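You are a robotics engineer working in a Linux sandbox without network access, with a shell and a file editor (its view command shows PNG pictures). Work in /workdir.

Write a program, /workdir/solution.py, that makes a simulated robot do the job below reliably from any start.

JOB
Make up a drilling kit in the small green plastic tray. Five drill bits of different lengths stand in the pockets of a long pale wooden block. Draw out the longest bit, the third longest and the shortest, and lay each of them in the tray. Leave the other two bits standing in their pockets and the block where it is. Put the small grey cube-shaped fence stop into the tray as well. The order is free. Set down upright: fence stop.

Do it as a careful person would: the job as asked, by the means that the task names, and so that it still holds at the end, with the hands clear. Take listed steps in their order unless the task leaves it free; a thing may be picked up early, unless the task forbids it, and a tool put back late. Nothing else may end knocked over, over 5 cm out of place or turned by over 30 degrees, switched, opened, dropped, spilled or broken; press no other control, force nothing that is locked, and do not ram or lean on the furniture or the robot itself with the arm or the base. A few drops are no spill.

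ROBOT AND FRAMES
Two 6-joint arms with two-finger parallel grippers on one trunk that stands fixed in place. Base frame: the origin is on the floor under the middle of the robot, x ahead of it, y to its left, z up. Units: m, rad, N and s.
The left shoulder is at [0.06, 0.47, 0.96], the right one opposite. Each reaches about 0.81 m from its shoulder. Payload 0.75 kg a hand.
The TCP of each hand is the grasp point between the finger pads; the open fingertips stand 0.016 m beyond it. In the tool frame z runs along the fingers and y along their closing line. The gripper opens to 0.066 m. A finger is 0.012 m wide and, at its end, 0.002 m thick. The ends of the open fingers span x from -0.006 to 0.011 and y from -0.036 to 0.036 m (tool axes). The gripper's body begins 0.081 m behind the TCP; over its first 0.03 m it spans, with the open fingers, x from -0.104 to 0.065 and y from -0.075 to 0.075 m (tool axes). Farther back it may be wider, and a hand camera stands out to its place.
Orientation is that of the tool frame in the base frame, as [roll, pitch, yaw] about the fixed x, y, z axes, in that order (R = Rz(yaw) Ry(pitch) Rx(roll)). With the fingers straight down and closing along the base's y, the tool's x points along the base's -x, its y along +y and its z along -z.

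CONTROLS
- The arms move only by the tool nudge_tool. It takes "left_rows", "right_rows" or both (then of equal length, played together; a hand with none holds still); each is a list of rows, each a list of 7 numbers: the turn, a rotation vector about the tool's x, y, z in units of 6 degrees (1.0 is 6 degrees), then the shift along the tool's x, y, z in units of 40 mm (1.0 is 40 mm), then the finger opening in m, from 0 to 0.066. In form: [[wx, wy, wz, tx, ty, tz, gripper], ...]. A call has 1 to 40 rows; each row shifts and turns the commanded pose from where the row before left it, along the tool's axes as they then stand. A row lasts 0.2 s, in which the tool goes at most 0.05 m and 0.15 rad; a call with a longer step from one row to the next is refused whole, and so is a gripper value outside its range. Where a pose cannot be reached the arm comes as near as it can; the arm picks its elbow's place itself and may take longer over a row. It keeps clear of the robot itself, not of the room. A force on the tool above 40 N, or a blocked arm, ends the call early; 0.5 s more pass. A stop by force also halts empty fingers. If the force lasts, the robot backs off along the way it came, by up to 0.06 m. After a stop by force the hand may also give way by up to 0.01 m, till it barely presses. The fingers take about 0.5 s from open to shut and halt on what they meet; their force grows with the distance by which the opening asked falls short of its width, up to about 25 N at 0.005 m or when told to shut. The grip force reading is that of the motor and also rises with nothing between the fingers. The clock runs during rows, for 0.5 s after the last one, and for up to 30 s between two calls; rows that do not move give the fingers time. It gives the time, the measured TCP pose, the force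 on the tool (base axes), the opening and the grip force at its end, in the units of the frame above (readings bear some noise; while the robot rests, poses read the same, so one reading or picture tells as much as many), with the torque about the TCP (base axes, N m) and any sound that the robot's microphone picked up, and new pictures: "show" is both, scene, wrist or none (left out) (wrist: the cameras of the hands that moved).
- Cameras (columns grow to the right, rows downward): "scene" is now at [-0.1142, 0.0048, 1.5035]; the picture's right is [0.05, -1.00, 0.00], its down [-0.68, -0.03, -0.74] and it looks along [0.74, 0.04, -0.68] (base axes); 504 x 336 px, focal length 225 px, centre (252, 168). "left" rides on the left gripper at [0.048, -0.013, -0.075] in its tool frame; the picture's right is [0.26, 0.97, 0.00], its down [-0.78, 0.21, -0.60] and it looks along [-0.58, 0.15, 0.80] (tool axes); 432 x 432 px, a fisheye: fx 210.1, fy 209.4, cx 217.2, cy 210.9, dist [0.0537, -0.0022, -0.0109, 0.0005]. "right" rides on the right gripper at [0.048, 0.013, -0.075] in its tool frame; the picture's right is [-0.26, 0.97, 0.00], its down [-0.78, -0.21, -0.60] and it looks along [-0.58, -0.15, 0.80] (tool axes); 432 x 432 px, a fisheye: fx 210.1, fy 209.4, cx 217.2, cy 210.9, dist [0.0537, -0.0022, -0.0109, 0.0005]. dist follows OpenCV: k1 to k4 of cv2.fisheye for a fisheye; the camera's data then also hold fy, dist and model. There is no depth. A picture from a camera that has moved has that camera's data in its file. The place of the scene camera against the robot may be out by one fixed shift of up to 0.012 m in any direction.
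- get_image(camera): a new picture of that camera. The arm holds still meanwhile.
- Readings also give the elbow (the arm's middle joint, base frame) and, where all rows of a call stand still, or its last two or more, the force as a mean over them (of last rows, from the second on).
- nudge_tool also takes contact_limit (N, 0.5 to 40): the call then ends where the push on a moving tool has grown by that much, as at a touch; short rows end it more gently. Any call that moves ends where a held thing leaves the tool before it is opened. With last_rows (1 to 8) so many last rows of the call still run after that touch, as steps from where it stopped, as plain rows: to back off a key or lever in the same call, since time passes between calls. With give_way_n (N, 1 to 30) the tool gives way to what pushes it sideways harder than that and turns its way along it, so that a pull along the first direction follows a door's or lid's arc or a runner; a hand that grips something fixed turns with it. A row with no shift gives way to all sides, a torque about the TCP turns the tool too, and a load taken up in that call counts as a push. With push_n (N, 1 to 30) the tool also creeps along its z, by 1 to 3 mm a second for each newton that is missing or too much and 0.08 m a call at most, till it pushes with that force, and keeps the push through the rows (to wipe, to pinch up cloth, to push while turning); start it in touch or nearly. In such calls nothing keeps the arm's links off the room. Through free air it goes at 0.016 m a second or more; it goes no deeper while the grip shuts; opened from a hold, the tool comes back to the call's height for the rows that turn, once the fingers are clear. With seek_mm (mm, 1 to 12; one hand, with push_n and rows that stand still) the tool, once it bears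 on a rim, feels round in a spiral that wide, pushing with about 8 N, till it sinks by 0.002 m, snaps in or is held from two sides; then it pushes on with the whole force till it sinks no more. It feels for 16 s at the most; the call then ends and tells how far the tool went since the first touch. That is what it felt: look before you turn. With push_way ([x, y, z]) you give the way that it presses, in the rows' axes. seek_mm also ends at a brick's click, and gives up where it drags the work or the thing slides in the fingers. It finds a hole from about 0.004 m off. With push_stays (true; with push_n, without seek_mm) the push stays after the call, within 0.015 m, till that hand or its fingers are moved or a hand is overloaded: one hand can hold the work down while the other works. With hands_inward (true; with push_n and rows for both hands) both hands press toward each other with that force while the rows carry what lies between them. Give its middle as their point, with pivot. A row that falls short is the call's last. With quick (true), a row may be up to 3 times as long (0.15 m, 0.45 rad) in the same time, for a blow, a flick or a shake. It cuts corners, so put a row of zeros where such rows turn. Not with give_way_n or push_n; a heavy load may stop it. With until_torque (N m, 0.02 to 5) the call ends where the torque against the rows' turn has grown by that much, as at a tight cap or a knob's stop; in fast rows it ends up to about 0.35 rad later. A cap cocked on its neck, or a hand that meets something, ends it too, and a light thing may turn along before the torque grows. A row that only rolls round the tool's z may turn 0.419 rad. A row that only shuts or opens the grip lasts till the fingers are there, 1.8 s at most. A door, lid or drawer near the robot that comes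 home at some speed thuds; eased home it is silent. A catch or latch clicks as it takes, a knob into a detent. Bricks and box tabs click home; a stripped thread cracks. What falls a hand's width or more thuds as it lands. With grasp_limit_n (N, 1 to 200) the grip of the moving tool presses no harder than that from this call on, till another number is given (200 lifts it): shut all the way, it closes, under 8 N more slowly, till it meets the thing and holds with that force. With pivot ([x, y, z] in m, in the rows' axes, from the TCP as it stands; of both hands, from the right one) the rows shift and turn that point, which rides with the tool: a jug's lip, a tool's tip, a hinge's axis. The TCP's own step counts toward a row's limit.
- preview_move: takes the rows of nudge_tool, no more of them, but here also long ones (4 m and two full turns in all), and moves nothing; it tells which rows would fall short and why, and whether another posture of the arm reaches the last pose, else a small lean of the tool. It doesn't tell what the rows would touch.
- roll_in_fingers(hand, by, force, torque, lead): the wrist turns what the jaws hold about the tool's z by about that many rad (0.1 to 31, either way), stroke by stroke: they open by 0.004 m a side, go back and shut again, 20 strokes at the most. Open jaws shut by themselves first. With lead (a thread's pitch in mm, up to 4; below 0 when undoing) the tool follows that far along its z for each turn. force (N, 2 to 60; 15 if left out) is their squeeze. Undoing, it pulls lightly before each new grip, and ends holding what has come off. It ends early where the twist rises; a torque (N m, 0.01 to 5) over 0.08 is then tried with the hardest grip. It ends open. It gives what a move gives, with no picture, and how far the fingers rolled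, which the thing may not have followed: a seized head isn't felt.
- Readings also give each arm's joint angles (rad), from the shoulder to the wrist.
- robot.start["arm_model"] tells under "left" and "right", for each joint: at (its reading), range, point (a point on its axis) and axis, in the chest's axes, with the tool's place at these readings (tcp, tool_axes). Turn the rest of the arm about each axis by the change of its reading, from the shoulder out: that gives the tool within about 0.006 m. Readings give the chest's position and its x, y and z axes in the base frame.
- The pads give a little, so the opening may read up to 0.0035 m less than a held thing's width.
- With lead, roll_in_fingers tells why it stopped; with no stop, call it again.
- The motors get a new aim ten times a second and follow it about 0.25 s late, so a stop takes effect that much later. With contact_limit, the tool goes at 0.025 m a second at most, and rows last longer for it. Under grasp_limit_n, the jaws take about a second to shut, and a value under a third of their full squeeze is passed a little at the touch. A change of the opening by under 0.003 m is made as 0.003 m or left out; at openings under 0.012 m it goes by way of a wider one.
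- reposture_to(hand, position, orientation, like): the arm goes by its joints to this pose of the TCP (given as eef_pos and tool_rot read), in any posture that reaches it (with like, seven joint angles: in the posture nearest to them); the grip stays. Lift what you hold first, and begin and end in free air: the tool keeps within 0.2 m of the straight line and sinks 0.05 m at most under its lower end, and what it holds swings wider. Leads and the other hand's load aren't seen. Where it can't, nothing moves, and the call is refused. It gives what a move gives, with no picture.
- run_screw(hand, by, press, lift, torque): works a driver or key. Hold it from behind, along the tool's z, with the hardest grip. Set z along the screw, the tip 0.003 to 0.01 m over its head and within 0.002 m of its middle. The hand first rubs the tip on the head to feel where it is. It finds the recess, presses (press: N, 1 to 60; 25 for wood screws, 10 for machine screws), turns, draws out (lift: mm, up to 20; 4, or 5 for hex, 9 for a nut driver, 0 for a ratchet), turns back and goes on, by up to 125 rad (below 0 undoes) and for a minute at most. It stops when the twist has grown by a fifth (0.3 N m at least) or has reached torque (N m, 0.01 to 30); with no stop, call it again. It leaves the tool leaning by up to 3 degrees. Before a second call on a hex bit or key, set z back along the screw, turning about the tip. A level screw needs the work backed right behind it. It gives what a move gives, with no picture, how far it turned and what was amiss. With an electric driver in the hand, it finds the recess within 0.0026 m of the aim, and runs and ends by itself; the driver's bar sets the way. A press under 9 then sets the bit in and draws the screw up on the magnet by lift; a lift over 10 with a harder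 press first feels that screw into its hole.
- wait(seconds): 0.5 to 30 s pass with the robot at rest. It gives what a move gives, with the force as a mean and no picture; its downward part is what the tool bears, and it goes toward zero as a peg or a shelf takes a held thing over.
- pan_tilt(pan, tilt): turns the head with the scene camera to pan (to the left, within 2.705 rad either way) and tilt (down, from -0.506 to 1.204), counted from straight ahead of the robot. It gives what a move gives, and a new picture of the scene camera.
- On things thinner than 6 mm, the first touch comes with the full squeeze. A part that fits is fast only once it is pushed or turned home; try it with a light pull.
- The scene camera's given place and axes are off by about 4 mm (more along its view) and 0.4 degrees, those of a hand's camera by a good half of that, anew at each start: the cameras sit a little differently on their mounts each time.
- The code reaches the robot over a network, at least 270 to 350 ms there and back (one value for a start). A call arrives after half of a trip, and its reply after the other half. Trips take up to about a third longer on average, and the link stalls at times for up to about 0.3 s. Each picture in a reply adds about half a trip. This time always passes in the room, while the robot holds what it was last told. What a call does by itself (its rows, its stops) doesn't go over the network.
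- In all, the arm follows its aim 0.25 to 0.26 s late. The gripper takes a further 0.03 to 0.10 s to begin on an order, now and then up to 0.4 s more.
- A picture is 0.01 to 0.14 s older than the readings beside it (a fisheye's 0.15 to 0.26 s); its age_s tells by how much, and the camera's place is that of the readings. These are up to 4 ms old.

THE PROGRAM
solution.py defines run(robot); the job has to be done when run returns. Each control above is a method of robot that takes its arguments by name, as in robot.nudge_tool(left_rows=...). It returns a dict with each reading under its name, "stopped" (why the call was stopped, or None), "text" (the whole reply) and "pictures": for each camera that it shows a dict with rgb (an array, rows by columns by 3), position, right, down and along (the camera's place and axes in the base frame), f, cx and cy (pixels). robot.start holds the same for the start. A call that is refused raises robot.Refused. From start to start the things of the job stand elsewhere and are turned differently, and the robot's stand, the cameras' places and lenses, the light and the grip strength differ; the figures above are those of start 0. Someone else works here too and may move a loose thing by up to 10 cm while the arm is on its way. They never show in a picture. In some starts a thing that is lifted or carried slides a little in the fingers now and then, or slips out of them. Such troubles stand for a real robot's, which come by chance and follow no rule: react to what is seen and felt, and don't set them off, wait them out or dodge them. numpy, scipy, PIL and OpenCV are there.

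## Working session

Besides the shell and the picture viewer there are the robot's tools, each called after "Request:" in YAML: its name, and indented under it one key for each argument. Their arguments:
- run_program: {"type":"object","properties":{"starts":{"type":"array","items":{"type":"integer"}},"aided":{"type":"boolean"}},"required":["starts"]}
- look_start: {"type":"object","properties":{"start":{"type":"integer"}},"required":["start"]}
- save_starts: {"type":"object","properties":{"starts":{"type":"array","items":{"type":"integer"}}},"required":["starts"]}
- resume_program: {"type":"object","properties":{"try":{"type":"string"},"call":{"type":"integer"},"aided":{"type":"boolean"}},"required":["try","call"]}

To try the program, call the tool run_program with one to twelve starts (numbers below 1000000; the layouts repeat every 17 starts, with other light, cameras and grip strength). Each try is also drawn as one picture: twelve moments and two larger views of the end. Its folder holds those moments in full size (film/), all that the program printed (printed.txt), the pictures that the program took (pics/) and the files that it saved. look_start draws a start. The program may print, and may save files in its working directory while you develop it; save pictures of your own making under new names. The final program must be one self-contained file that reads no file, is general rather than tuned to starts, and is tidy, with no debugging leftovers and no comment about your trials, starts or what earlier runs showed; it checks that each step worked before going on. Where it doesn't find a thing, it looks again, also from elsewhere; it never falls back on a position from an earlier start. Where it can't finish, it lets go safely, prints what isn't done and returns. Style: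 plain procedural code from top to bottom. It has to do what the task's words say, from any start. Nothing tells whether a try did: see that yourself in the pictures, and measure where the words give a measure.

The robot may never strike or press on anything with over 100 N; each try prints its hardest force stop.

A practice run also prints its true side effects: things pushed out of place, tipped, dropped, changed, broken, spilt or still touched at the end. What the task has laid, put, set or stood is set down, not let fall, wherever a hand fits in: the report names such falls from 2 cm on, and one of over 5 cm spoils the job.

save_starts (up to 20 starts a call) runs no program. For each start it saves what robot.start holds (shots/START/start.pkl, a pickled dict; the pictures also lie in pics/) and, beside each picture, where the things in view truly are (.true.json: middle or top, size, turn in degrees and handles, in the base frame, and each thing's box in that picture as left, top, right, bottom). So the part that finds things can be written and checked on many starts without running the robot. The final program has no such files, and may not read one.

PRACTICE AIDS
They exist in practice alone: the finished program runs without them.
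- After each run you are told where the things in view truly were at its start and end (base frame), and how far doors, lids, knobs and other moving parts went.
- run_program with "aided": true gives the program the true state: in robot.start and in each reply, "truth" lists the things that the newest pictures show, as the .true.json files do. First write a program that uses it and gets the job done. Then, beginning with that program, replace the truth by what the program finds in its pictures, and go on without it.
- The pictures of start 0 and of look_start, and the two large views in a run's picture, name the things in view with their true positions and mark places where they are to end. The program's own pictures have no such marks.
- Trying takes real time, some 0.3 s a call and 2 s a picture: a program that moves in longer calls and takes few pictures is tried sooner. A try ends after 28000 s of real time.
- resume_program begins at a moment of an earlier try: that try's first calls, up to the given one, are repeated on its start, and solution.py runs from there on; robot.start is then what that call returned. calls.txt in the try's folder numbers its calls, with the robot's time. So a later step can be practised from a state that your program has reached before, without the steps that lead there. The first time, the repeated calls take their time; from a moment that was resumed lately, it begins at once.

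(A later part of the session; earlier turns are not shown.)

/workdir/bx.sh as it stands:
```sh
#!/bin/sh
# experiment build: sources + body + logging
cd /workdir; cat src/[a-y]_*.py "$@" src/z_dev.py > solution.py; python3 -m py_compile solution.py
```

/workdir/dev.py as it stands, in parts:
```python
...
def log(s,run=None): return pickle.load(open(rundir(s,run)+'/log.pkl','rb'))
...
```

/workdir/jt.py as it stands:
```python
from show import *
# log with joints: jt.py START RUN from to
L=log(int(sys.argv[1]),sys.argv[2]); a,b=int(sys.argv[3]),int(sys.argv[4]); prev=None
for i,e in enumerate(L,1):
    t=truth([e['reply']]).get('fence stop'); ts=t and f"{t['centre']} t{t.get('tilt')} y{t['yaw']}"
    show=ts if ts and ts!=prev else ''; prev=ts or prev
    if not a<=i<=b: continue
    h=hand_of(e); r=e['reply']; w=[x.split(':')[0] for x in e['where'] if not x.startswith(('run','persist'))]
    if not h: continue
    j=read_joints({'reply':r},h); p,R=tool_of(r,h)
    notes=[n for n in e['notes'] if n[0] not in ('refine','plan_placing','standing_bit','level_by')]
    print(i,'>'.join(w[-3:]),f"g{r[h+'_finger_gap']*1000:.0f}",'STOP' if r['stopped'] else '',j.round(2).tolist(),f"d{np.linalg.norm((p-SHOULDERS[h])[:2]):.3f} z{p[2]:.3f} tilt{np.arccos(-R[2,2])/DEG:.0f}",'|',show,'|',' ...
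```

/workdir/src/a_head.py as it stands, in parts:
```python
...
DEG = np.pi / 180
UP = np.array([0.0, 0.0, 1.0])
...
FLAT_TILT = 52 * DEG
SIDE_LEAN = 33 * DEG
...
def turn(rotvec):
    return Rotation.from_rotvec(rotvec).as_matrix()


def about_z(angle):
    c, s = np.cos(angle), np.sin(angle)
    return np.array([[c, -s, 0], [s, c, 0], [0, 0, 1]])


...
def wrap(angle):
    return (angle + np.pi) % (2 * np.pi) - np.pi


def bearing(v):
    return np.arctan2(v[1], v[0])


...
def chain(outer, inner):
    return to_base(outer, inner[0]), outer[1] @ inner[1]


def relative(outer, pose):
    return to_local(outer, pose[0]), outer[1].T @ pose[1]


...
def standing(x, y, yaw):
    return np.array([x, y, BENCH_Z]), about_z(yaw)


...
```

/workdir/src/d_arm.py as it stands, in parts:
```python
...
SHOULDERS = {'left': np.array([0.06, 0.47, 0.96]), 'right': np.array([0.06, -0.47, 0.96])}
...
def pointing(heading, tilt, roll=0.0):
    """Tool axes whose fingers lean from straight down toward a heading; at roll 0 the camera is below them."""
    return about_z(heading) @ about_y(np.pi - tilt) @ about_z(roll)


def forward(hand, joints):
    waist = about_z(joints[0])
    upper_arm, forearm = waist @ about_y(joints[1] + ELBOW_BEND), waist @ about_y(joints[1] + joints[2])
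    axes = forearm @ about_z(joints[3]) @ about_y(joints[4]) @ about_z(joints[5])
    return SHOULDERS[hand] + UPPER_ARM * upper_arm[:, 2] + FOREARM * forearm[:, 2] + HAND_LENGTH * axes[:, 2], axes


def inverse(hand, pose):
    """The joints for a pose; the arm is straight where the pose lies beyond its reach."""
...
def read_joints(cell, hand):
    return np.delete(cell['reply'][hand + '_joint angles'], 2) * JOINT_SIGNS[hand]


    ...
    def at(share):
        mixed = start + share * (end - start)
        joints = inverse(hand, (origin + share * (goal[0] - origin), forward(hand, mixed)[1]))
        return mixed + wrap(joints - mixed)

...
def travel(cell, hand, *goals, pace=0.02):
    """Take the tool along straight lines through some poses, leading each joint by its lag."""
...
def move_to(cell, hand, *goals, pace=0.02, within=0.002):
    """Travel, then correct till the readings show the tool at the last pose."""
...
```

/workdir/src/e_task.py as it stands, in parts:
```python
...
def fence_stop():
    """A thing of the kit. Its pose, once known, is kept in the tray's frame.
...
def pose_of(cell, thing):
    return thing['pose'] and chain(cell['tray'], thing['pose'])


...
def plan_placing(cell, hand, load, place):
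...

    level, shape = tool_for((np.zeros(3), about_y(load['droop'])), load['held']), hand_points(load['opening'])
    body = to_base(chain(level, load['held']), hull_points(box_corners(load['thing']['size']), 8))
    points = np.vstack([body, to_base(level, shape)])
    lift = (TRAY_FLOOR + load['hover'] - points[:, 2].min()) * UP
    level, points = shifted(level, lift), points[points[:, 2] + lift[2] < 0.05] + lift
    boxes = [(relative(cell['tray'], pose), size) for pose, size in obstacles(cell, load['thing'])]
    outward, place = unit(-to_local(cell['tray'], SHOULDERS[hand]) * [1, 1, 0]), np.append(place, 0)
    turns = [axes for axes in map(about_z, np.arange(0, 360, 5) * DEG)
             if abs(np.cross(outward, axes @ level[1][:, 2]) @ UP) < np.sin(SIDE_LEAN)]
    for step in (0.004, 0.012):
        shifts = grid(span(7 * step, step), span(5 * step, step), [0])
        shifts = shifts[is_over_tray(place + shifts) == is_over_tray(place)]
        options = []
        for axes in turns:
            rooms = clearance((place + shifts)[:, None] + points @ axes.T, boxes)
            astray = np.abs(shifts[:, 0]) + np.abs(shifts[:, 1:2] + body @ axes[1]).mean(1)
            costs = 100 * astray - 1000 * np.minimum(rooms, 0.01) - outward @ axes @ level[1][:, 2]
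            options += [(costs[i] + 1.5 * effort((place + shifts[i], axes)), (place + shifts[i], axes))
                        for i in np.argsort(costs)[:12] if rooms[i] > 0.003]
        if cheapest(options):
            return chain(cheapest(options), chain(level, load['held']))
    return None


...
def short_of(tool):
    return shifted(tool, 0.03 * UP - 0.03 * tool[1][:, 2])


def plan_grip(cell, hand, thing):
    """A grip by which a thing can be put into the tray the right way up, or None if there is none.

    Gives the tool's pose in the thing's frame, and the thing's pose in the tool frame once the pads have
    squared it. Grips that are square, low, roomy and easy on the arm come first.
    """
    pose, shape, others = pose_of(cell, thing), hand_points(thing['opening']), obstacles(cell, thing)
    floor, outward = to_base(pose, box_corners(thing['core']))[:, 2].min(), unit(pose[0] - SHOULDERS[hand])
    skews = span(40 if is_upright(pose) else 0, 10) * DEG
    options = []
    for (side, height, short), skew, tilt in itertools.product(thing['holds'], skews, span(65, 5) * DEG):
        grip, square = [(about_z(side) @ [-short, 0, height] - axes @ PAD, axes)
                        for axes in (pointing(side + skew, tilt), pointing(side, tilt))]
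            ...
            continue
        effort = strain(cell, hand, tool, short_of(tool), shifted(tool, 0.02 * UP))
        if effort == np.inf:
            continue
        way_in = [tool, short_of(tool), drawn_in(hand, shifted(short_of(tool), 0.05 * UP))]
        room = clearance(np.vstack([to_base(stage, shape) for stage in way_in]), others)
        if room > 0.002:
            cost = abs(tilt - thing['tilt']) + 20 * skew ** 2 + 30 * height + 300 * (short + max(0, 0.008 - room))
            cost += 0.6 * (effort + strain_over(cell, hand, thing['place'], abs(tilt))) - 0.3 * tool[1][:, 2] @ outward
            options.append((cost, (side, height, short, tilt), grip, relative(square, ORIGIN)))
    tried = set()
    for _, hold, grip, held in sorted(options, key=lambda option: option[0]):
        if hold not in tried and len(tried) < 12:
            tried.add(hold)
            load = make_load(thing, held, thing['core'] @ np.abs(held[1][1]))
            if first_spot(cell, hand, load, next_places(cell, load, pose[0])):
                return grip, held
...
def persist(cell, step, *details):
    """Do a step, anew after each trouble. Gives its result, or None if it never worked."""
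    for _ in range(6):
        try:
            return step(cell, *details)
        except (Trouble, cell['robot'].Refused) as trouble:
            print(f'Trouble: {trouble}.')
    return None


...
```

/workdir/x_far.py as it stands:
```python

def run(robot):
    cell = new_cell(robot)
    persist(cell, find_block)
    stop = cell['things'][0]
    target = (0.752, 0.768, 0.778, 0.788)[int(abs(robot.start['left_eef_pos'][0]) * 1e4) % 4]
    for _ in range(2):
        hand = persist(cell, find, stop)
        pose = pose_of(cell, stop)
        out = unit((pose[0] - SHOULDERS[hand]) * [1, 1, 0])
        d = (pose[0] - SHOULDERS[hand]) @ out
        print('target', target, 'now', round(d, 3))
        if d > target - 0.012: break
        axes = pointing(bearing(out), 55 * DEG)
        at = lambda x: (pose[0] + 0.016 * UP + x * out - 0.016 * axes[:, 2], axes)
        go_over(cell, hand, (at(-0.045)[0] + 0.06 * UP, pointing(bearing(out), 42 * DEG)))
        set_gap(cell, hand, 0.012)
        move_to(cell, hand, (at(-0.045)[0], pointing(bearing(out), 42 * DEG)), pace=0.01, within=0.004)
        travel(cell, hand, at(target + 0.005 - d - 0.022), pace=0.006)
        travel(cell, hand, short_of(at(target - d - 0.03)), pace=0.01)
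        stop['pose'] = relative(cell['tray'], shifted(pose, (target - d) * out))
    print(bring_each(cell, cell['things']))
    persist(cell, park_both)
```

```bash
cd /workdir && python3 t91.py 41 | grep fence; python3 jt.py 130 041 40 193 | cut -c1-250 | grep -v "find_stop>look_at>set_gap\|go_over>swing_to"
```

```text
041 11 fence sto tilt 63 maxtilt 68 off 38 low 22 near 14 from 0.723
041 11 fence sto tilt 45 maxtilt 48 off -19 low 48 near 29 from 0.668
041 12 fence sto tilt 66 maxtilt 66 off 33 low 45 near 69 from 0.718
041 12 fence sto tilt 41 maxtilt 44 off -12 low 48 near 33 from 0.656
041 13 fence sto tilt 55 maxtilt 58 off 33 low 47 near 33 from 0.715
041 13 fence sto tilt 47 maxtilt 54 off -12 low 51 near 37 from 0.671
041 130 fence sto tilt 65 maxtilt 69 off 33 low 34 near 14 from 0.737
041 130 fence sto tilt 64 maxtilt 69 off 34 low 38 near 18 from 0.738
041 130 fence sto tilt 59 maxtilt 62 off 48 low 49 near 36 from 0.677
041 130 fence sto tilt 46 maxtilt 48 off -49 low 52 near 45 from 0.638
041 131 fence sto tilt 60 maxtilt 65 off 38 low 38 near 34 from 0.725
041 131 fence sto tilt 41 maxtilt 44 off -15 low 65 near 40 from 0.633
041 132 fence sto tilt 54 maxtilt 58 off 22 low 62 near 41 from 0.713
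041 132 fence sto tilt 48 maxtilt 54 off 4 low 70 near 51 from 0.683
041 144 fence sto tilt 64 maxtilt 69 off 10 low 33 near 10 from 0.737
041 144 fence sto tilt 44 maxtilt 48 off -8 low 42 near 27 from 0.686
041 147 fence sto tilt 64 maxtilt 69 off 33 low 27 near 9 from 0.735
041 147 fence sto tilt 46 maxtilt 48 off -13 low 45 near 26 from 0.685
041 8 fence sto tilt 65 maxtilt 68 off 8 low 57 near 51 from 0.728
041 8 fence sto tilt 45 maxtilt 48 off -8 low 53 near 34 from 0.684
40 take>pick_up>set_gap g66  [0.62, 0.89, 0.94, -0.75, 0.24, 0.68] d0.740 z0.943 tilt66 |  | 
41 pick_up>move_to>travel g66  [0.62, 0.89, 0.93, -0.72, 0.24, 0.65] d0.741 z0.944 tilt65 |  | miss[ 0.   0.3 -1.5]
42 take>pick_up>look g66  [0.62, 0.89, 0.93, -0.72, 0.24, 0.65] d0.741 z0.944 tilt65 |  | refit_stop[703.4 -37.7 863.8]17,[0. 0.]
43 pick_up>move_to>travel g66  [0.64, 0.89, 0.94, -0.75, 0.26, 0.69] d0.739 z0.940 tilt65 |  | miss[ 0.1 -0.6 -5.7]
44 pick_up>move_to>travel g66  [0.64, 0.89, 0.94, -0.7, 0.25, 0.63] d0.739 z0.942 tilt65 |  | miss[-1.7  2.  -4.2]
45 pick_up>move_to>travel g66  [0.64, 0.89, 0.94, -0.73, 0.25, 0.67] d0.739 z0.944 tilt65 |  | miss[-0.3 -0.2 -3.5]
46 pick_up>move_to>travel g66  [0.64, 0.88, 0.94, -0.74, 0.24, 0.67] d0.740 z0.949 tilt66 |  | miss[0.1 0.1 2.4]
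47 take>pick_up>look g66  [0.64, 0.88, 0.94, -0.74, 0.24, 0.67] d0.740 z0.950 tilt66 |  | refit_stop[701.9 -37.4 863.1]18,[0. 0.]
48 pick_up>move_to>travel g66  [0.63, 1.06, 0.71, -0.56, 0.27, 0.48] d0.765 z0.908 tilt65 |  | miss[ 0.3 -1.5  5.2]
49 pick_up>move_to>travel g66  [0.62, 1.08, 0.7, -0.52, 0.26, 0.45] d0.767 z0.904 tilt65 |  | miss[1.5 0.2 1. ]
50 pick_up>grasp>set_gap g42  [0.62, 1.08, 0.69, -0.54, 0.26, 0.47] d0.767 z0.905 tilt66 | [0.715, -0.062, 0.884] t0 y19.0 | 
51 rise>move_to>travel g42  [0.62, 0.87, 0.96, -0.62, 0.23, 0.55] d0.737 z0.943 tilt64 | [0.689, -0.079, 0.922] t1 y19.0 | miss[ -0.6  -0.  -14.9]
52 rise>move_to>travel g42  [0.63, 0.86, 0.96, -0.65, 0.23, 0.59] d0.737 z0.957 tilt66 | [0.69, -0.078, 0.937] t1 y18.0 | miss[-0.4  0.6 -0.1]
53 take>pick_up>look g42  [0.63, 0.86, 0.96, -0.65, 0.23, 0.59] d0.737 z0.957 tilt66 |  | refit_stop None fit_held_stop None
54 put_down>carry_over>travel g42  [0.43, 0.83, 0.96, 1.16, 0.73, -1.56] d0.698 z0.968 tilt65 | [0.65, -0.082, 0.963] t5 y61.0 | miss[-0.4  0.4 10.2]
55 set_down>move_to>travel g42  [0.42, 0.9, 1.01, 1.29, 0.69, -1.7] d0.698 z0.911 tilt65 | [0.652, -0.084, 0.905] t4 y59.0 | miss[ 0.9 -1.5  0.4]
56 set_down>touch_down>travel g42  [0.43, 0.92, 1.01, 1.31, 0.69, -1.73] d0.698 z0.898 tilt64 | [0.651, -0.083, 0.893] t3 y59.0 | miss[-0.5 -0.1 -2.2]
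57 set_down>touch_down>travel g42  [0.43, 0.93, 1.01, 1.31, 0.69, -1.74] d0.698 z0.894 tilt64 | [0.651, -0.083, 0.889] t3 y60.0 | miss[-1.3  0.3 -3.1]
58 set_down>touch_down>travel g42  [0.43, 0.94, 1.0, 1.32, 0.68, -1.76] d0.702 z0.896 tilt65 | [0.655, -0.082, 0.89] t4 y60.0 | miss[3.  0.8 2.7]
59 put_down>set_down>set_gap g53  [0.43, 0.94, 1.0, 1.3, 0.68, -1.74] d0.701 z0.895 tilt64 | [0.657, -0.081, 0.884] t0 y60.0 | 
60 rise>move_to>travel g53  [0.42, 0.84, 0.95, 1.12, 0.74, -1.5] d0.697 z0.961 tilt63 |  | miss[ -0.3  -0.1 -12.4]
61 rise>move_to>travel g53  [0.42, 0.64, 0.96, 0.98, 0.84, -1.3] d0.670 z1.068 tilt64 |  | miss[-1.9  1.3  6.5]
63 look_at>go_over>travel g53  [0.61, 0.57, 1.05, -0.02, 0.92, -0.09] d0.625 z1.003 tilt35 |  | miss[-0.3 -0.4  1.8]
65 find_stop>look_at>look g66  [0.61, 0.57, 1.05, -0.02, 0.92, -0.09] d0.626 z1.001 tilt35 |  | fit_stop[653.6 -70.9 862.1]57,[0. 0.]
66 rise>move_to>travel g66  [0.61, 0.51, 0.96, -0.02, 1.07, -0.09] d0.609 z1.059 tilt35 |  | miss[ 1.9  1.2 -4.1]
68 look_at>go_over>travel g66  [0.59, 0.61, 0.99, -0.02, 0.94, -0.09] d0.634 z0.998 tilt35 |  | miss[-0.1 -0.  -3.3]
70 find_stop>look_at>look g66  [0.59, 0.61, 0.99, -0.02, 0.94, -0.09] d0.634 z0.998 tilt35 |  | fit_stop[653.6 -70.2 862.6]57,[0. 0.] plan_grip
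71 rise>move_to>travel g66  [0.59, 0.51, 0.96, -0.02, 1.08, -0.09] d0.608 z1.059 tilt34 |  | miss[ 1.2  0.8 -3.6]
73 pick_up>go_over>travel g66  [0.47, 0.86, 0.77, 0.46, 0.85, -0.82] d0.693 z0.952 tilt45 |  | miss[ 3.9 -0.4  1.6]
74 take>pick_up>set_gap g66  [0.48, 0.86, 0.77, 0.47, 0.85, -0.82] d0.693 z0.952 tilt45 |  | 
75 pick_up>move_to>travel g66  [0.48, 0.86, 0.8, 0.46, 0.84, -0.82] d0.690 z0.940 tilt44 | [0.665, -0.079, 0.884] t0 y59.0 | miss[  0.6  -0.9 -11.7]
76 pick_up>move_to>travel g66  [0.48, 0.84, 0.78, 0.47, 0.85, -0.81] d0.690 z0.956 tilt45 | [0.736, -0.059, 0.884] t0 y57.0 | miss[0.  0.6 4.3]
77 pick_up>move_to>travel g66  [0.48, 0.85, 0.79, 0.46, 0.85, -0.82] d0.690 z0.953 tilt45 |  | miss[ 0.5 -0.5  2.4]
78 pick_up>move_to>travel g66  [0.48, 0.85, 0.79, 0.46, 0.85, -0.81] d0.689 z0.950 tilt44 |  | miss[ 0.2 -0.9 -1.5]
79 take>pick_up>look g66  [0.48, 0.85, 0.79, 0.46, 0.85, -0.81] d0.690 z0.949 tilt44 |  | refit_stop None
80 rise>move_to>travel g66  [0.47, 0.56, 0.96, 0.42, 0.98, -0.75] d0.632 z1.057 tilt44 |  | miss[-0.7  0.6 -5.5]
82 look_at>go_over>travel g66  [0.6, 0.6, 1.0, -0.03, 0.94, -0.09] d0.632 z1.002 tilt35 |  | miss[-2.  -1.3  1.2]
84 find_stop>look_at>look g66  [0.6, 0.6, 1.0, -0.03, 0.94, -0.09] d0.632 z1.001 tilt35 |  | fit_stop[732.6 -54.3 863.9]53,[0. 0.]
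85 rise>move_to>travel g66  [0.6, 0.51, 0.95, -0.03, 1.09, -0.09] d0.608 z1.060 tilt34 |  | miss[ 0.5  0.1 -3.8]
87 look_at>go_over>travel g66  [0.55, 0.68, 1.05, -0.02, 0.53, -0.1] d0.685 z0.978 tilt50 |  | miss[2.2 0.5 1.1]
89 find_stop>look_at>look g66  [0.55, 0.68, 1.05, -0.02, 0.53, -0.1] d0.685 z0.977 tilt50 |  | fit_stop[727.1 -42.6 864.6]55,[0. 0.] plan_grip
90 rise>move_to>travel g66  [0.55, 0.59, 0.96, -0.02, 0.73, -0.1] d0.668 z1.056 tilt50 |  | miss[ 1.   1.  -8.2]
92 pick_up>go_over>travel g66  [0.55, 0.91, 0.89, 0.26, 0.22, -0.4] d0.745 z0.943 tilt65 |  | miss[ 0.3 -0.2 -3.6]
93 take>pick_up>set_gap g66  [0.55, 0.91, 0.89, 0.26, 0.22, -0.4] d0.746 z0.943 tilt65 |  | 
94 pick_up>move_to>travel g66  [0.55, 0.91, 0.9, 0.26, 0.21, -0.4] d0.746 z0.942 tilt65 |  | miss[ 1.  -0.2 -3.3]
95 pick_up>move_to>travel g66  [0.55, 0.91, 0.9, 0.24, 0.22, -0.38] d0.744 z0.940 tilt64 |  | miss[ 0.  -1.  -6.4]
96 pick_up>move_to>travel g66  [0.55, 0.9, 0.9, 0.28, 0.21, -0.42] d0.745 z0.946 tilt65 |  | miss[-1.   1.6 -0. ]
97 take>pick_up>look g66  [0.55, 0.9, 0.9, 0.28, 0.21, -0.42] d0.745 z0.947 tilt65 |  | refit_stop[721.7 -36.8 861.7]56,[0. 0.]
98 pick_up>move_to>travel g66  [0.55, 0.9, 0.92, 0.32, 0.2, -0.46] d0.743 z0.941 tilt65 |  | miss[ 0.1 -1.3 -1.9]
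99 pick_up>move_to>travel g66  [0.55, 0.9, 0.92, 0.38, 0.21, -0.53] d0.743 z0.943 tilt65 |  | miss[-1.6  1.  -0.6]
100 pick_up>move_to>travel g66  [0.55, 0.9, 0.91, 0.33, 0.21, -0.48] d0.744 z0.948 tilt65 |  | miss[0.6 0.4 4.4]
101 pick_up>move_to>travel g66  [0.55, 0.9, 0.92, 0.35, 0.21, -0.5] d0.743 z0.943 tilt65 |  | miss[-0.9  0.3  0.3]
102 take>pick_up>look g66  [0.55, 0.9, 0.92, 0.35, 0.21, -0.5] d0.743 z0.943 tilt65 |  | refit_stop[722.5 -37.4 861.5]56,[0. 0.]
103 pick_up>move_to>travel g66  [0.55, 1.11, 0.64, 0.27, 0.26, -0.41] d0.771 z0.900 tilt65 |  | miss[-0.1 -0.6  0. ]
104 pick_up>grasp>set_gap g36  [0.55, 1.11, 0.64, 0.26, 0.27, -0.41] d0.771 z0.901 tilt65 | [0.739, -0.058, 0.884] t0 y47.0 | 
105 rise>move_to>travel g36  [0.55, 0.87, 0.95, 0.35, 0.22, -0.5] d0.737 z0.942 tilt64 | [0.709, -0.075, 0.926] t1 y47.0 | miss[ -1.1   1.1 -11.9]
106 rise>move_to>travel g36  [0.55, 0.86, 0.96, 0.34, 0.21, -0.49] d0.737 z0.954 tilt65 | [0.711, -0.077, 0.938] t1 y46.0 | miss[ 0.2 -1.  -1.1]
107 take>pick_up>look g36  [0.55, 0.86, 0.96, 0.34, 0.21, -0.49] d0.737 z0.955 tilt65 |  | refit_stop[698.6 -57.9 915.2]40,[0. 0.] fit_held_stop[698.6 -57.9 915.2]40,[0. 0.]
108 put_down>carry_over>travel g36  [0.39, 0.82, 1.0, 1.17, 0.75, -1.58] d0.691 z0.964 tilt64 | [0.661, -0.088, 0.961] t4 y78.0 | miss[ 0.4 -0.8  5.9]
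109 set_down>move_to>travel g36  [0.39, 0.9, 1.03, 1.29, 0.74, -1.73] d0.692 z0.911 tilt65 | [0.663, -0.087, 0.908] t4 y78.0 | miss[0.7 0.3 0.4]
110 set_down>touch_down>travel g36  [0.39, 0.91, 1.04, 1.3, 0.72, -1.75] d0.691 z0.901 tilt64 | [0.664, -0.089, 0.897] t3 y77.0 | miss[ 0.6 -1.5 -0.3]
111 set_down>touch_down>travel g36  [0.39, 0.92, 1.04, 1.33, 0.72, -1.78] d0.691 z0.897 tilt65 | [0.664, -0.088, 0.894] t4 y77.0 | miss[ 0.5 -0.6 -1.2]
112 set_down>touch_down>travel g36  [0.39, 0.92, 1.04, 1.33, 0.71, -1.78] d0.691 z0.896 tilt64 | [0.665, -0.088, 0.893] t4 y77.0 | miss[ 0.4 -0.1  2. ]
113 put_down>set_down>set_gap g47  [0.39, 0.92, 1.04, 1.34, 0.71, -1.8] d0.692 z0.897 tilt65 | [0.665, -0.086, 0.884] t0 y78.0 | 
114 rise>move_to>travel g47  [0.39, 0.83, 0.98, 1.15, 0.77, -1.55] d0.691 z0.960 tilt64 |  | miss[ -0.9  -0.2 -12.7]
115 rise>move_to>travel g47  [0.38, 0.65, 0.96, 0.99, 0.87, -1.32] d0.666 z1.065 tilt64 |  | miss[ 0.  -1.3  3.2]
117 look_at>go_over>travel g47  [0.6, 0.58, 1.03, -0.03, 0.92, -0.09] d0.628 z1.003 tilt35 |  | miss[-0.3  0.3  2.8]
119 find_stop>look_at>look g66  [0.6, 0.58, 1.03, -0.03, 0.92, -0.09] d0.628 z1.002 tilt35 |  | fit_stop[661.1 -76.5 862.2]-106,[0. 0.]
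120 rise>move_to>travel g66  [0.6, 0.52, 0.94, -0.03, 1.08, -0.09] d0.612 z1.059 tilt34 |  | miss[ 1.1  1.5 -5. ]
122 look_at>go_over>travel g66  [0.58, 0.62, 0.96, -0.02, 0.94, -0.1] d0.639 z1.003 tilt35 |  | miss[2.1 1.  1.3]
124 find_stop>look_at>look g66  [0.58, 0.63, 0.96, -0.02, 0.94, -0.1] d0.640 z1.002 tilt35 |  | fit_stop[661.9 -76.3 861.3]74,[0. 0.] plan_grip
125 rise>move_to>travel g66  [0.58, 0.5, 0.98, -0.01, 1.05, -0.1] d0.609 z1.059 tilt35 |  | miss[-0.1 -1.  -5.2]
127 pick_up>go_over>travel g66  [0.33, 0.95, 0.83, 1.16, 0.94, -1.61] d0.690 z0.939 tilt64 |  | miss[-1.4 -0.4 -1.5]
128 take>pick_up>set_gap g66  [0.33, 0.95, 0.83, 1.16, 0.94, -1.61] d0.690 z0.939 tilt64 |  | 
129 pick_up>move_to>travel g66  [0.33, 0.95, 0.82, 1.15, 0.94, -1.6] d0.691 z0.940 tilt64 |  | miss[-0.1  0.6 -0.3]
130 take>pick_up>look g66  [0.33, 0.95, 0.82, 1.15, 0.94, -1.6] d0.691 z0.940 tilt64 |  | refit_stop[648.8 -74.  848.9]74,[0. 0.]
131 pick_up>move_to>travel g66  [0.34, 0.92, 0.94, 1.22, 0.91, -1.7] d0.680 z0.918 tilt64 |  | miss[ 0.  -2.2 -9.7]
132 pick_up>move_to>travel g66  [0.34, 0.91, 0.94, 1.21, 0.91, -1.7] d0.680 z0.927 tilt64 |  | miss[-0.3 -0.2 -1. ]
133 take>pick_up>look g66  [0.34, 0.91, 0.94, 1.21, 0.91, -1.7] d0.681 z0.928 tilt64 |  | refit_stop[647.4 -75.  847.8]75,[0. 0.]
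134 pick_up>move_to>travel g66  [0.38, 1.04, 0.82, 1.23, 0.87, -1.71] d0.701 z0.890 tilt65 |  | miss[0.4 0.9 6.3]
135 pick_up>move_to>travel g66  [0.38, 1.05, 0.8, 1.22, 0.88, -1.69] d0.701 z0.884 tilt64 |  | miss[0.2 1.  0.1]
136 pick_up>grasp>set_gap g41  [0.38, 1.06, 0.8, 1.22, 0.88, -1.68] d0.701 z0.884 tilt64 | [0.661, -0.085, 0.884] t0 y77.0 | 
137 rise>move_to>travel g0 STOP [0.38, 0.99, 0.79, 1.16, 0.9, -1.6] d0.699 z0.925 tilt64 | [0.658, -0.088, 0.884] t0 y76.0 | 
138 rise>move_to>travel g0  [0.35, 0.66, 0.96, 1.06, 1.0, -1.42] d0.652 z1.062 tilt64 |  | miss[1.2 0.  0.9]
140 look_at>go_over>travel g0  [0.59, 0.57, 1.04, -0.02, 0.91, -0.1] d0.628 z1.006 tilt35 |  | miss[1.4 1.3 4.6]
142 find_stop>look_at>look g66  [0.59, 0.57, 1.04, -0.02, 0.91, -0.09] d0.628 z1.004 tilt35 |  | fit_stop[655.3 -78.5 862.1]72,[0. 0.] plan_grip
143 rise>move_to>travel g66  [0.59, 0.52, 0.94, -0.03, 1.07, -0.09] d0.613 z1.060 tilt35 |  | miss[ 2.8  1.4 -3.6]
145 pick_up>go_over>travel g66  [0.35, 0.9, 0.86, 1.03, 0.92, -1.5] d0.685 z0.942 tilt59 |  | miss[ 0.6 -1.1 -0.4]
146 take>pick_up>set_gap g66  [0.35, 0.9, 0.86, 1.04, 0.92, -1.5] d0.685 z0.942 tilt59 |  | 
147 pick_up>move_to>travel g66  [0.35, 0.9, 0.86, 1.03, 0.91, -1.51] d0.686 z0.941 tilt59 |  | miss[ 0.3  1.  -0.9]
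148 take>pick_up>look g66  [0.35, 0.9, 0.86, 1.03, 0.91, -1.51] d0.686 z0.940 tilt59 |  | refit_stop[642.8 -76.4 849.2]73,[0. 0.]
149 pick_up>move_to>travel g66  [0.36, 0.87, 0.98, 1.09, 0.87, -1.59] d0.675 z0.920 tilt59 |  | miss[-0.1 -1.1 -7.8]
150 pick_up>move_to>travel g66  [0.36, 0.87, 0.96, 1.08, 0.88, -1.58] d0.676 z0.927 tilt59 |  | miss[ 0.7 -0.1 -1.2]
151 take>pick_up>look g66  [0.36, 0.87, 0.96, 1.08, 0.88, -1.58] d0.676 z0.928 tilt59 |  | refit_stop[641.9 -77.8 848.4]73,[0. 0.]
152 pick_up>move_to>travel g66  [0.39, 1.0, 0.85, 1.11, 0.85, -1.61] d0.694 z0.887 tilt60 |  | miss[ 0.5 -0.8  4.4]
153 pick_up>move_to>travel g66  [0.39, 1.0, 0.85, 1.1, 0.84, -1.6] d0.695 z0.886 tilt59 |  | miss[0.3 1.2 3. ]
154 pick_up>move_to>travel g66  [0.39, 1.01, 0.86, 1.11, 0.85, -1.61] d0.693 z0.881 tilt59 |  | miss[-1.5 -0.2 -2. ]
155 pick_up>move_to>travel g66  [0.39, 1.01, 0.84, 1.1, 0.85, -1.6] d0.694 z0.881 tilt59 |  | miss[ 0.7 -0.2 -2.3]
156 pick_up>grasp>set_gap g41  [0.39, 1.01, 0.84, 1.1, 0.85, -1.59] d0.694 z0.880 tilt59 | [0.655, -0.088, 0.884] t0 y76.0 | 
157 rise>move_to>travel g41  [0.38, 0.87, 0.96, 1.06, 0.87, -1.55] d0.675 z0.926 tilt58 | [0.638, -0.097, 0.929] t1 y76.0 | miss[ -1.6   0.1 -11.7]
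158 rise>move_to>travel g41  [0.38, 0.85, 0.97, 1.07, 0.87, -1.55] d0.676 z0.938 tilt59 | [0.64, -0.099, 0.942] t1 y76.0 | miss[ 0.8 -1.7  0.7]
159 take>pick_up>look g41  [0.38, 0.85, 0.97, 1.07, 0.87, -1.56] d0.676 z0.938 tilt59 | [0.64, -0.099, 0.941] t1 y76.0 | refit_stop None fit_held_stop None
160 put_down>carry_over>travel g41  [0.36, 0.79, 1.0, 1.07, 1.03, -1.62] d0.648 z0.959 tilt59 | [0.609, -0.104, 0.964] t1 y84.0 | miss[-0.3 -0.3  5.2]
161 set_down>move_to>travel g41  [0.36, 0.86, 1.04, 1.13, 0.98, -1.76] d0.649 z0.907 tilt59 | [0.612, -0.105, 0.912] t2 y84.0 | miss[ 0.4 -0.2 -0.9]
162 set_down>touch_down>travel g41  [0.36, 0.88, 1.04, 1.15, 0.98, -1.77] d0.649 z0.897 tilt59 | [0.611, -0.104, 0.902] t1 y84.0 | miss[-0.1  0.1  0.3]
163 set_down>touch_down>travel g41  [0.36, 0.89, 1.05, 1.15, 0.98, -1.78] d0.649 z0.891 tilt59 | [0.611, -0.104, 0.896] t1 y84.0 | miss[-0.5 -0.2 -3.4]
164 set_down>touch_down>travel g41  [0.36, 0.89, 1.05, 1.15, 0.97, -1.78] d0.649 z0.888 tilt59 | [0.612, -0.105, 0.894] t1 y84.0 | miss[ 0.3 -1.  -1.4]
165 set_down>touch_down>travel g41  [0.36, 0.89, 1.06, 1.17, 0.96, -1.8] d0.649 z0.888 tilt59 | [0.613, -0.104, 0.893] t2 y84.0 | miss[ 0.5 -0.1  2.1]
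166 put_down>set_down>set_gap g52  [0.36, 0.9, 1.06, 1.18, 0.96, -1.82] d0.650 z0.888 tilt60 | [0.614, -0.103, 0.884] t0 y84.0 | 
167 rise>move_to>travel g52  [0.36, 0.81, 0.97, 1.07, 1.05, -1.61] d0.650 z0.960 tilt59 |  | miss[-0.8  0.1 -9.5]
168 rise>move_to>travel g52  [0.35, 0.62, 0.96, 0.98, 1.15, -1.43] d0.622 z1.065 tilt59 |  | miss[ 0.2 -0.3  4.6]
170 look_at>go_over>travel g52  [0.61, 0.37, 1.37, -0.02, 0.79, -0.1] d0.574 z1.002 tilt35 |  | miss[-0.8 -0.5 -0.6]
172 find_stop>look_at>look g66  [0.61, 0.37, 1.38, -0.03, 0.78, -0.09] d0.575 z1.002 tilt35 |  | fit_stop[610.8 -93.5 862.7]81,[0. 0.] fit_tray[429.5 -77.3 852. ]-48,[-0.2  1.4]
173 rise>move_to>travel g66  [0.61, 0.35, 1.21, -0.03, 0.97, -0.1] d0.573 z1.063 tilt35 |  | miss[-1.1 -0.1 -0.6]
175 look_at>go_over>travel g66  [0.6, 0.42, 1.31, -0.02, 0.81, -0.1] d0.587 z1.002 tilt35 |  | miss[ 0.5 -0.1  0.8]
177 find_stop>look_at>look g66  [0.6, 0.42, 1.31, -0.02, 0.81, -0.1] d0.587 z1.001 tilt35 |  | fit_stop[610.7 -93.2 863.2]81,[0. 0.] fit_tray[432.1 -72.8 845.9]-48,[0.6 2.8] plan_grip
178 rise>move_to>travel g66  [0.6, 0.4, 1.13, -0.02, 1.0, -0.11] d0.586 z1.062 tilt35 |  | miss[-0.3 -0.2 -1.5]
180 pick_up>go_over>travel g66  [0.81, 0.81, 0.86, -0.75, 1.09, 1.1] d0.648 z0.954 tilt46 |  | miss[-0.5 -0.  -0.9]
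181 take>pick_up>set_gap g66  [0.81, 0.81, 0.86, -0.75, 1.09, 1.1] d0.648 z0.954 tilt46 |  | 
182 pick_up>move_to>travel g66  [0.81, 0.82, 0.86, -0.74, 1.09, 1.1] d0.648 z0.954 tilt46 |  | miss[-0.3  0.3 -1.9]
183 take>pick_up>look g66  [0.81, 0.82, 0.85, -0.74, 1.09, 1.1] d0.648 z0.954 tilt46 |  | refit_stop[609.7 -83.5 868. ]82,[0. 0.]
184 pick_up>move_to>travel g66  [0.82, 0.83, 0.81, -0.73, 1.11, 1.07] d0.651 z0.961 tilt46 |  | miss[-0.5 -1.4  0.2]
185 take>pick_up>look g66  [0.82, 0.83, 0.81, -0.73, 1.11, 1.07] d0.651 z0.962 tilt46 |  | refit_stop[609.3 -83.9 867. ]82,[0. 0.]
186 pick_up>move_to>travel g66  [0.79, 0.94, 0.78, -0.75, 1.03, 1.11] d0.667 z0.907 tilt46 |  | miss[-1.   1.1 -0.5]
187 pick_up>grasp>set_gap g49  [0.79, 0.94, 0.77, -0.75, 1.03, 1.1] d0.669 z0.908 tilt46 | [0.615, -0.1, 0.884] t0 y84.0 | 
188 rise>move_to>travel g49  [0.8, 0.77, 0.94, -0.74, 1.05, 1.09] d0.640 z0.954 tilt45 | [0.59, -0.116, 0.929] t1 y85.0 | miss[ 1.2  0.9 -9.5]
189 rise>move_to>travel g49  [0.8, 0.74, 0.96, -0.74, 1.05, 1.09] d0.638 z0.964 tilt46 | [0.589, -0.117, 0.939] t0 y85.0 | miss[-0.3 -0.2 -0.2]
190 take>pick_up>look g49  [0.8, 0.74, 0.96, -0.74, 1.05, 1.09] d0.638 z0.964 tilt46 |  | refit_stop[581.7 -98.5 923. ]80,[0. 0.] fit_held_stop[581.7 -98.5 923. ]80,[0. 0.]
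191 put_down>carry_over>travel g0 STOP [0.95, 0.41, 1.52, -0.88, 0.98, 1.42] d0.536 z0.969 tilt46 | [0.466, -0.126, 0.887] t91 y55.0 | 
192 rise>move_to>travel g0  [0.95, 0.32, 1.3, -0.76, 1.18, 1.18] d0.534 z1.073 tilt47 |  | miss[-1.7  0.4  7.5]
193 park_both>park>swing_to g0  [-0.47, -0.57, 1.9, 0.05, 1.67, -0.56] d0.208 z1.119 tilt9 |  | 
```

```bash
cd /workdir && python3 jt.py 12 041 45 58 | cut -c1-200; python3 - <<'E'
from show import *
L=log(12,'041')
e=L[48]; h='right'; c=e['cell']; pose=forward(h,c[h]['aim']); print(np.round(c[h]['aim'],3).tolist(), np.round(read_joints({'reply':L[47]['reply']},h),3).tolist(), np.round(c[h]['offsets'],3).tolist())
for row in e['args'][h+'_rows']:
    pose=chain(pose,(np.array(row[3:6])*0.04,turn(np.array(row[:3])*6*DEG))); print(np.round(inverse(h,pose),3).tolist())
print(np.round(read_joints({'reply':e['reply']},h),3).tolist(), e['reply']['right_ft_force'])
for i in range(44,52): print(i+1, L[i]['reply']['right_ft_force'])
E
```

```text
45 take>pick_up>look g66  [0.51, 0.9, 0.9, -0.1, 0.21, 0.06] d0.746 z0.950 tilt65 |  | refit_stop[744.4 -94.6 866.3]-63,[0. 0.]
46 pick_up>move_to>travel g66  [0.51, 1.1, 0.64, -0.16, 0.25, 0.13] d0.773 z0.913 tilt66 |  | miss[ 1.1 -0.7  5.2]
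47 pick_up>move_to>travel g66  [0.51, 1.11, 0.63, -0.16, 0.26, 0.13] d0.773 z0.909 tilt66 |  | miss[0.1 0.4 1.3]
48 pick_up>grasp>set_gap g49  [0.51, 1.11, 0.62, -0.15, 0.27, 0.13] d0.773 z0.909 tilt66 | [0.748, -0.092, 0.884] t0 y119.0 | 
49 rise>move_to>travel g49 STOP [0.52, 1.04, 0.72, -0.18, 0.27, 0.15] d0.762 z0.917 tilt64 | [0.739, -0.098, 0.892] t2 y119.0 | 
50 rise>move_to>travel g49  [0.52, 0.71, 0.95, -0.14, 0.36, 0.12] d0.719 z1.036 tilt64 | [0.701, -0.119, 1.011] t1 y119.0 | miss[ 1.6  0.1 -2.5]
51 put_down>carry_over>travel g49  [0.34, 0.79, 1.03, 1.23, 0.72, -1.55] d0.691 z0.972 tilt66 | [0.662, -0.111, 0.95] t2 y157.0 | miss[ 1.   1.4 11.8]
52 set_down>move_to>travel g49  [0.34, 0.87, 1.08, 1.34, 0.68, -1.7] d0.690 z0.914 tilt65 | [0.661, -0.112, 0.893] t1 y157.0 | miss[0.1 0.8 1.4]
53 set_down>touch_down>travel g49  [0.34, 0.88, 1.09, 1.38, 0.68, -1.73] d0.691 z0.905 tilt65 | [0.661, -0.111, 0.884] t1 y157.0 | miss[0.4 0.9 2.3]
54 put_down>set_down>set_gap g60  [0.34, 0.88, 1.09, 1.37, 0.68, -1.73] d0.690 z0.905 tilt65 | [0.662, -0.11, 0.884] t0 y157.0 | 
55 rise>move_to>travel g60  [0.34, 0.8, 1.03, 1.2, 0.72, -1.5] d0.690 z0.964 tilt65 |  | miss[ -0.2  -0.6 -10.9]
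56 rise>move_to>travel g60  [0.34, 0.64, 0.98, 1.02, 0.81, -1.25] d0.672 z1.068 tilt66 |  | miss[-0.2 -0.3  6. ]
57 look_at>go_over>swing_to g60  [0.53, 0.56, 0.97, 0.0, 1.05, -0.04] d0.615 z1.026 tilt32 |  | 
58 look_at>go_over>travel g60  [0.53, 0.52, 1.13, -0.01, 0.86, -0.04] d0.618 z1.001 tilt36 |  | miss[-0.4  0.2  1.2]
[0.515, 1.094, 0.622, -0.156, 0.26, 0.137] [0.513, 1.11, 0.623, -0.148, 0.267, 0.129] [-0.0, 0.0, 0.0, 0.006, 0.011, 0.036]
[0.515, 1.07, 0.626, -0.156, 0.26, 0.137]
[0.515, 1.028, 0.671, -0.158, 0.256, 0.139]
[0.515, 0.989, 0.709, -0.158, 0.256, 0.139]
[0.515, 0.989, 0.709, -0.151, 0.264, 0.132]
[0.515, 0.953, 0.742, -0.15, 0.268, 0.131]
[0.515, 0.919, 0.771, -0.148, 0.273, 0.128]
[0.515, 0.919, 0.771, -0.15, 0.266, 0.131]
[0.515, 0.857, 0.876, -0.181, 0.224, 0.163]
[0.515, 0.802, 0.967, -0.204, 0.189, 0.186]
[0.515, 0.802, 0.967, -0.204, 0.189, 0.186]
[0.515, 1.037, 0.724, -0.176, 0.269, 0.154] [-22.9, -16.0, 2.7]
45 [-2.0, -1.4, -7.4]
46 [-29.8, -19.9, 2.6]
47 [-23.7, -17.2, 2.2]
48 [-22.8, -16.9, 2.3]
49 [-22.9, -16.0, 2.7]
50 [27.2, 16.1, -0.4]
51 [3.6, 2.0, 4.3]
52 [5.4, 1.0, 4.7]
```

```bash
cd /workdir && python3 - <<'E'
def sub(f,a,b):
    s=open(f).read(); assert s.count(a)==1,(f,a,s.count(a)); open(f,'w').write(s.replace(a,b))
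e='src/e_task.py'
sub(e,"""    turns = [axes for axes in map(about_z, np.arange(0, 360, 5) * DEG)
             if abs(np.cross(outward, axes @ level[1][:, 2]) @ UP) < np.sin(SIDE_LEAN)]
""","""    fingers = level[1][:, 2]
    turns = [axes for axes in map(about_z, np.arange(0, 360, 5) * DEG)
             if abs(np.cross(outward, axes @ fingers)[2]) < -fingers[2] * np.tan(SIDE_LEAN)]
""")
sub(e,"- outward @ axes @ level[1][:, 2]\n","- outward @ axes @ fingers\n")
sub(e,"""            cost += 0.6 * (effort""","""            cost += 3 * (abs(tilt) > FLAT_TILT)
            cost += 0.6 * (effort""")
sub(e,"Grips that are square, low, roomy and easy on the arm come first.","Grips that are square, low, steep, roomy and easy on the arm come first.")
sub(e,"for _ in range(6):\n        try:","for _ in range(9):\n        try:")
E
cat > t92.py <<'E'
from dev import *
import copy
# the grip chosen, by distance and turn
L=log(219,'036'); c0=[e['cell'] for e in L if e['cell'] and e['cell']['tray'] and len(e['cell']['standing'])==5][0]
def pick(d,delta,b=25*DEG):
    c=copy.deepcopy(c0); c['things']=[fence_stop()]; th=c['things'][0]
    for h in SHOULDERS: c[h]['offsets']=np.zeros(6)
    p=SHOULDERS['right']+d*about_z(b)[:,0]
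    th['pose']=relative(c['tray'],standing(p[0],p[1],b+delta)); pl=plan_grip(c,'right',th)
    if not pl: return '     none     '
    grip,held=pl; tool=chain(pose_of(c,th),grip); head=bearing(grip[1][:,2])/DEG
    return f"t{np.arccos(-tool[1][2,2])/DEG:2.0f} s{(head+45)%90-45 if abs((head+45)%90-45)<44 else 45:3.0f} o{wrap(bearing(tool[1][:,2])-b)/DEG:3.0f}  "
for d in (0.66,0.68,0.70,0.715,0.73,0.745,0.76,0.775):
    print(f'{d:.3f}',*[pick(d,delta*DEG) for delta in (0,15,30,40,50,60,75,90)],flush=True)
E
time python3 t92.py
```

```text
0.660 t35 s  0 o  0   t35 s  0 o 15   t40 s  0 o 30   t45 s  0 o 40   t45 s  0 o-40   t40 s  0 o-30   t35 s  0 o-15   t35 s  0 o  0  
0.680 t40 s  0 o  0   t40 s  0 o 15   t45 s  0 o 30   t45 s  0 o 40   t45 s  0 o-40   t45 s  0 o-30   t40 s  0 o-15   t40 s  0 o  0  
0.700 t45 s  0 o  0   t45 s  0 o 15   t45 s  0 o 30   t45 s-10 o 30   t45 s 10 o-30   t45 s  0 o-30   t45 s  0 o-15   t45 s  0 o  0  
0.715 t45 s  0 o  0   t45 s  0 o 15   t45 s-10 o 20   t50 s-10 o 30   t50 s 10 o-30   t45 s 10 o-20   t45 s  0 o-15   t45 s  0 o  0  
0.730 t45 s  0 o  0   t45 s-10 o  5   t50 s-10 o 20   t50 s-20 o 20   t50 s 20 o-20   t50 s 10 o-20   t45 s 10 o -5   t45 s  0 o  0  
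0.745 t50 s  0 o  0   t50 s-10 o  5   t50 s-20 o 10   t65 s-10 o 30   t65 s 10 o-30   t50 s 20 o-10   t50 s 10 o -5   t50 s  0 o  0  
0.760 t60 s  0 o  0   t65 s  0 o 15   t65 s-10 o 20   t65 s-20 o 20   t60 s 20 o-20   t60 s 10 o-20   t60 s  0 o-15   t60 s  0 o  0  
0.775 t65 s  0 o  0   t65 s  0 o 15   t65 s-20 o 10   t65 s-30 o 10   t65 s 20 o-20   t65 s 20 o-10   t65 s  0 o-15   t60 s  0 o  0  
real	1m58.234s
user	1m55.388s
sys	0m3.012s
```

```bash
cd /workdir && python3 - <<'E'
s=open('x_far.py').read()
s=s.replace("(0.752, 0.768, 0.778, 0.788)","(0.735, 0.752, 0.766, 0.778)")
s=s.replace("""        move_to(cell, hand, (at(-0.045)[0], pointing(bearing(out), 42 * DEG)), pace=0.01, within=0.004)
        travel(cell, hand, at(target + 0.005 - d - 0.022), pace=0.006)
        travel(cell, hand, short_of(at(target - d - 0.03)), pace=0.01)
""","""        try:
            move_to(cell, hand, (at(-0.045)[0], pointing(bearing(out), 42 * DEG)), pace=0.01, within=0.004)
            travel(cell, hand, at(target + 0.005 - d - 0.022), pace=0.006)
            travel(cell, hand, short_of(at(target - d - 0.03)), pace=0.01)
        except Trouble as t:
            print('EXPERIMENT', t); continue
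""")
open('x_far.py','w').write(s)
E
./bx.sh x_far.py
```

```text
(no output)
```

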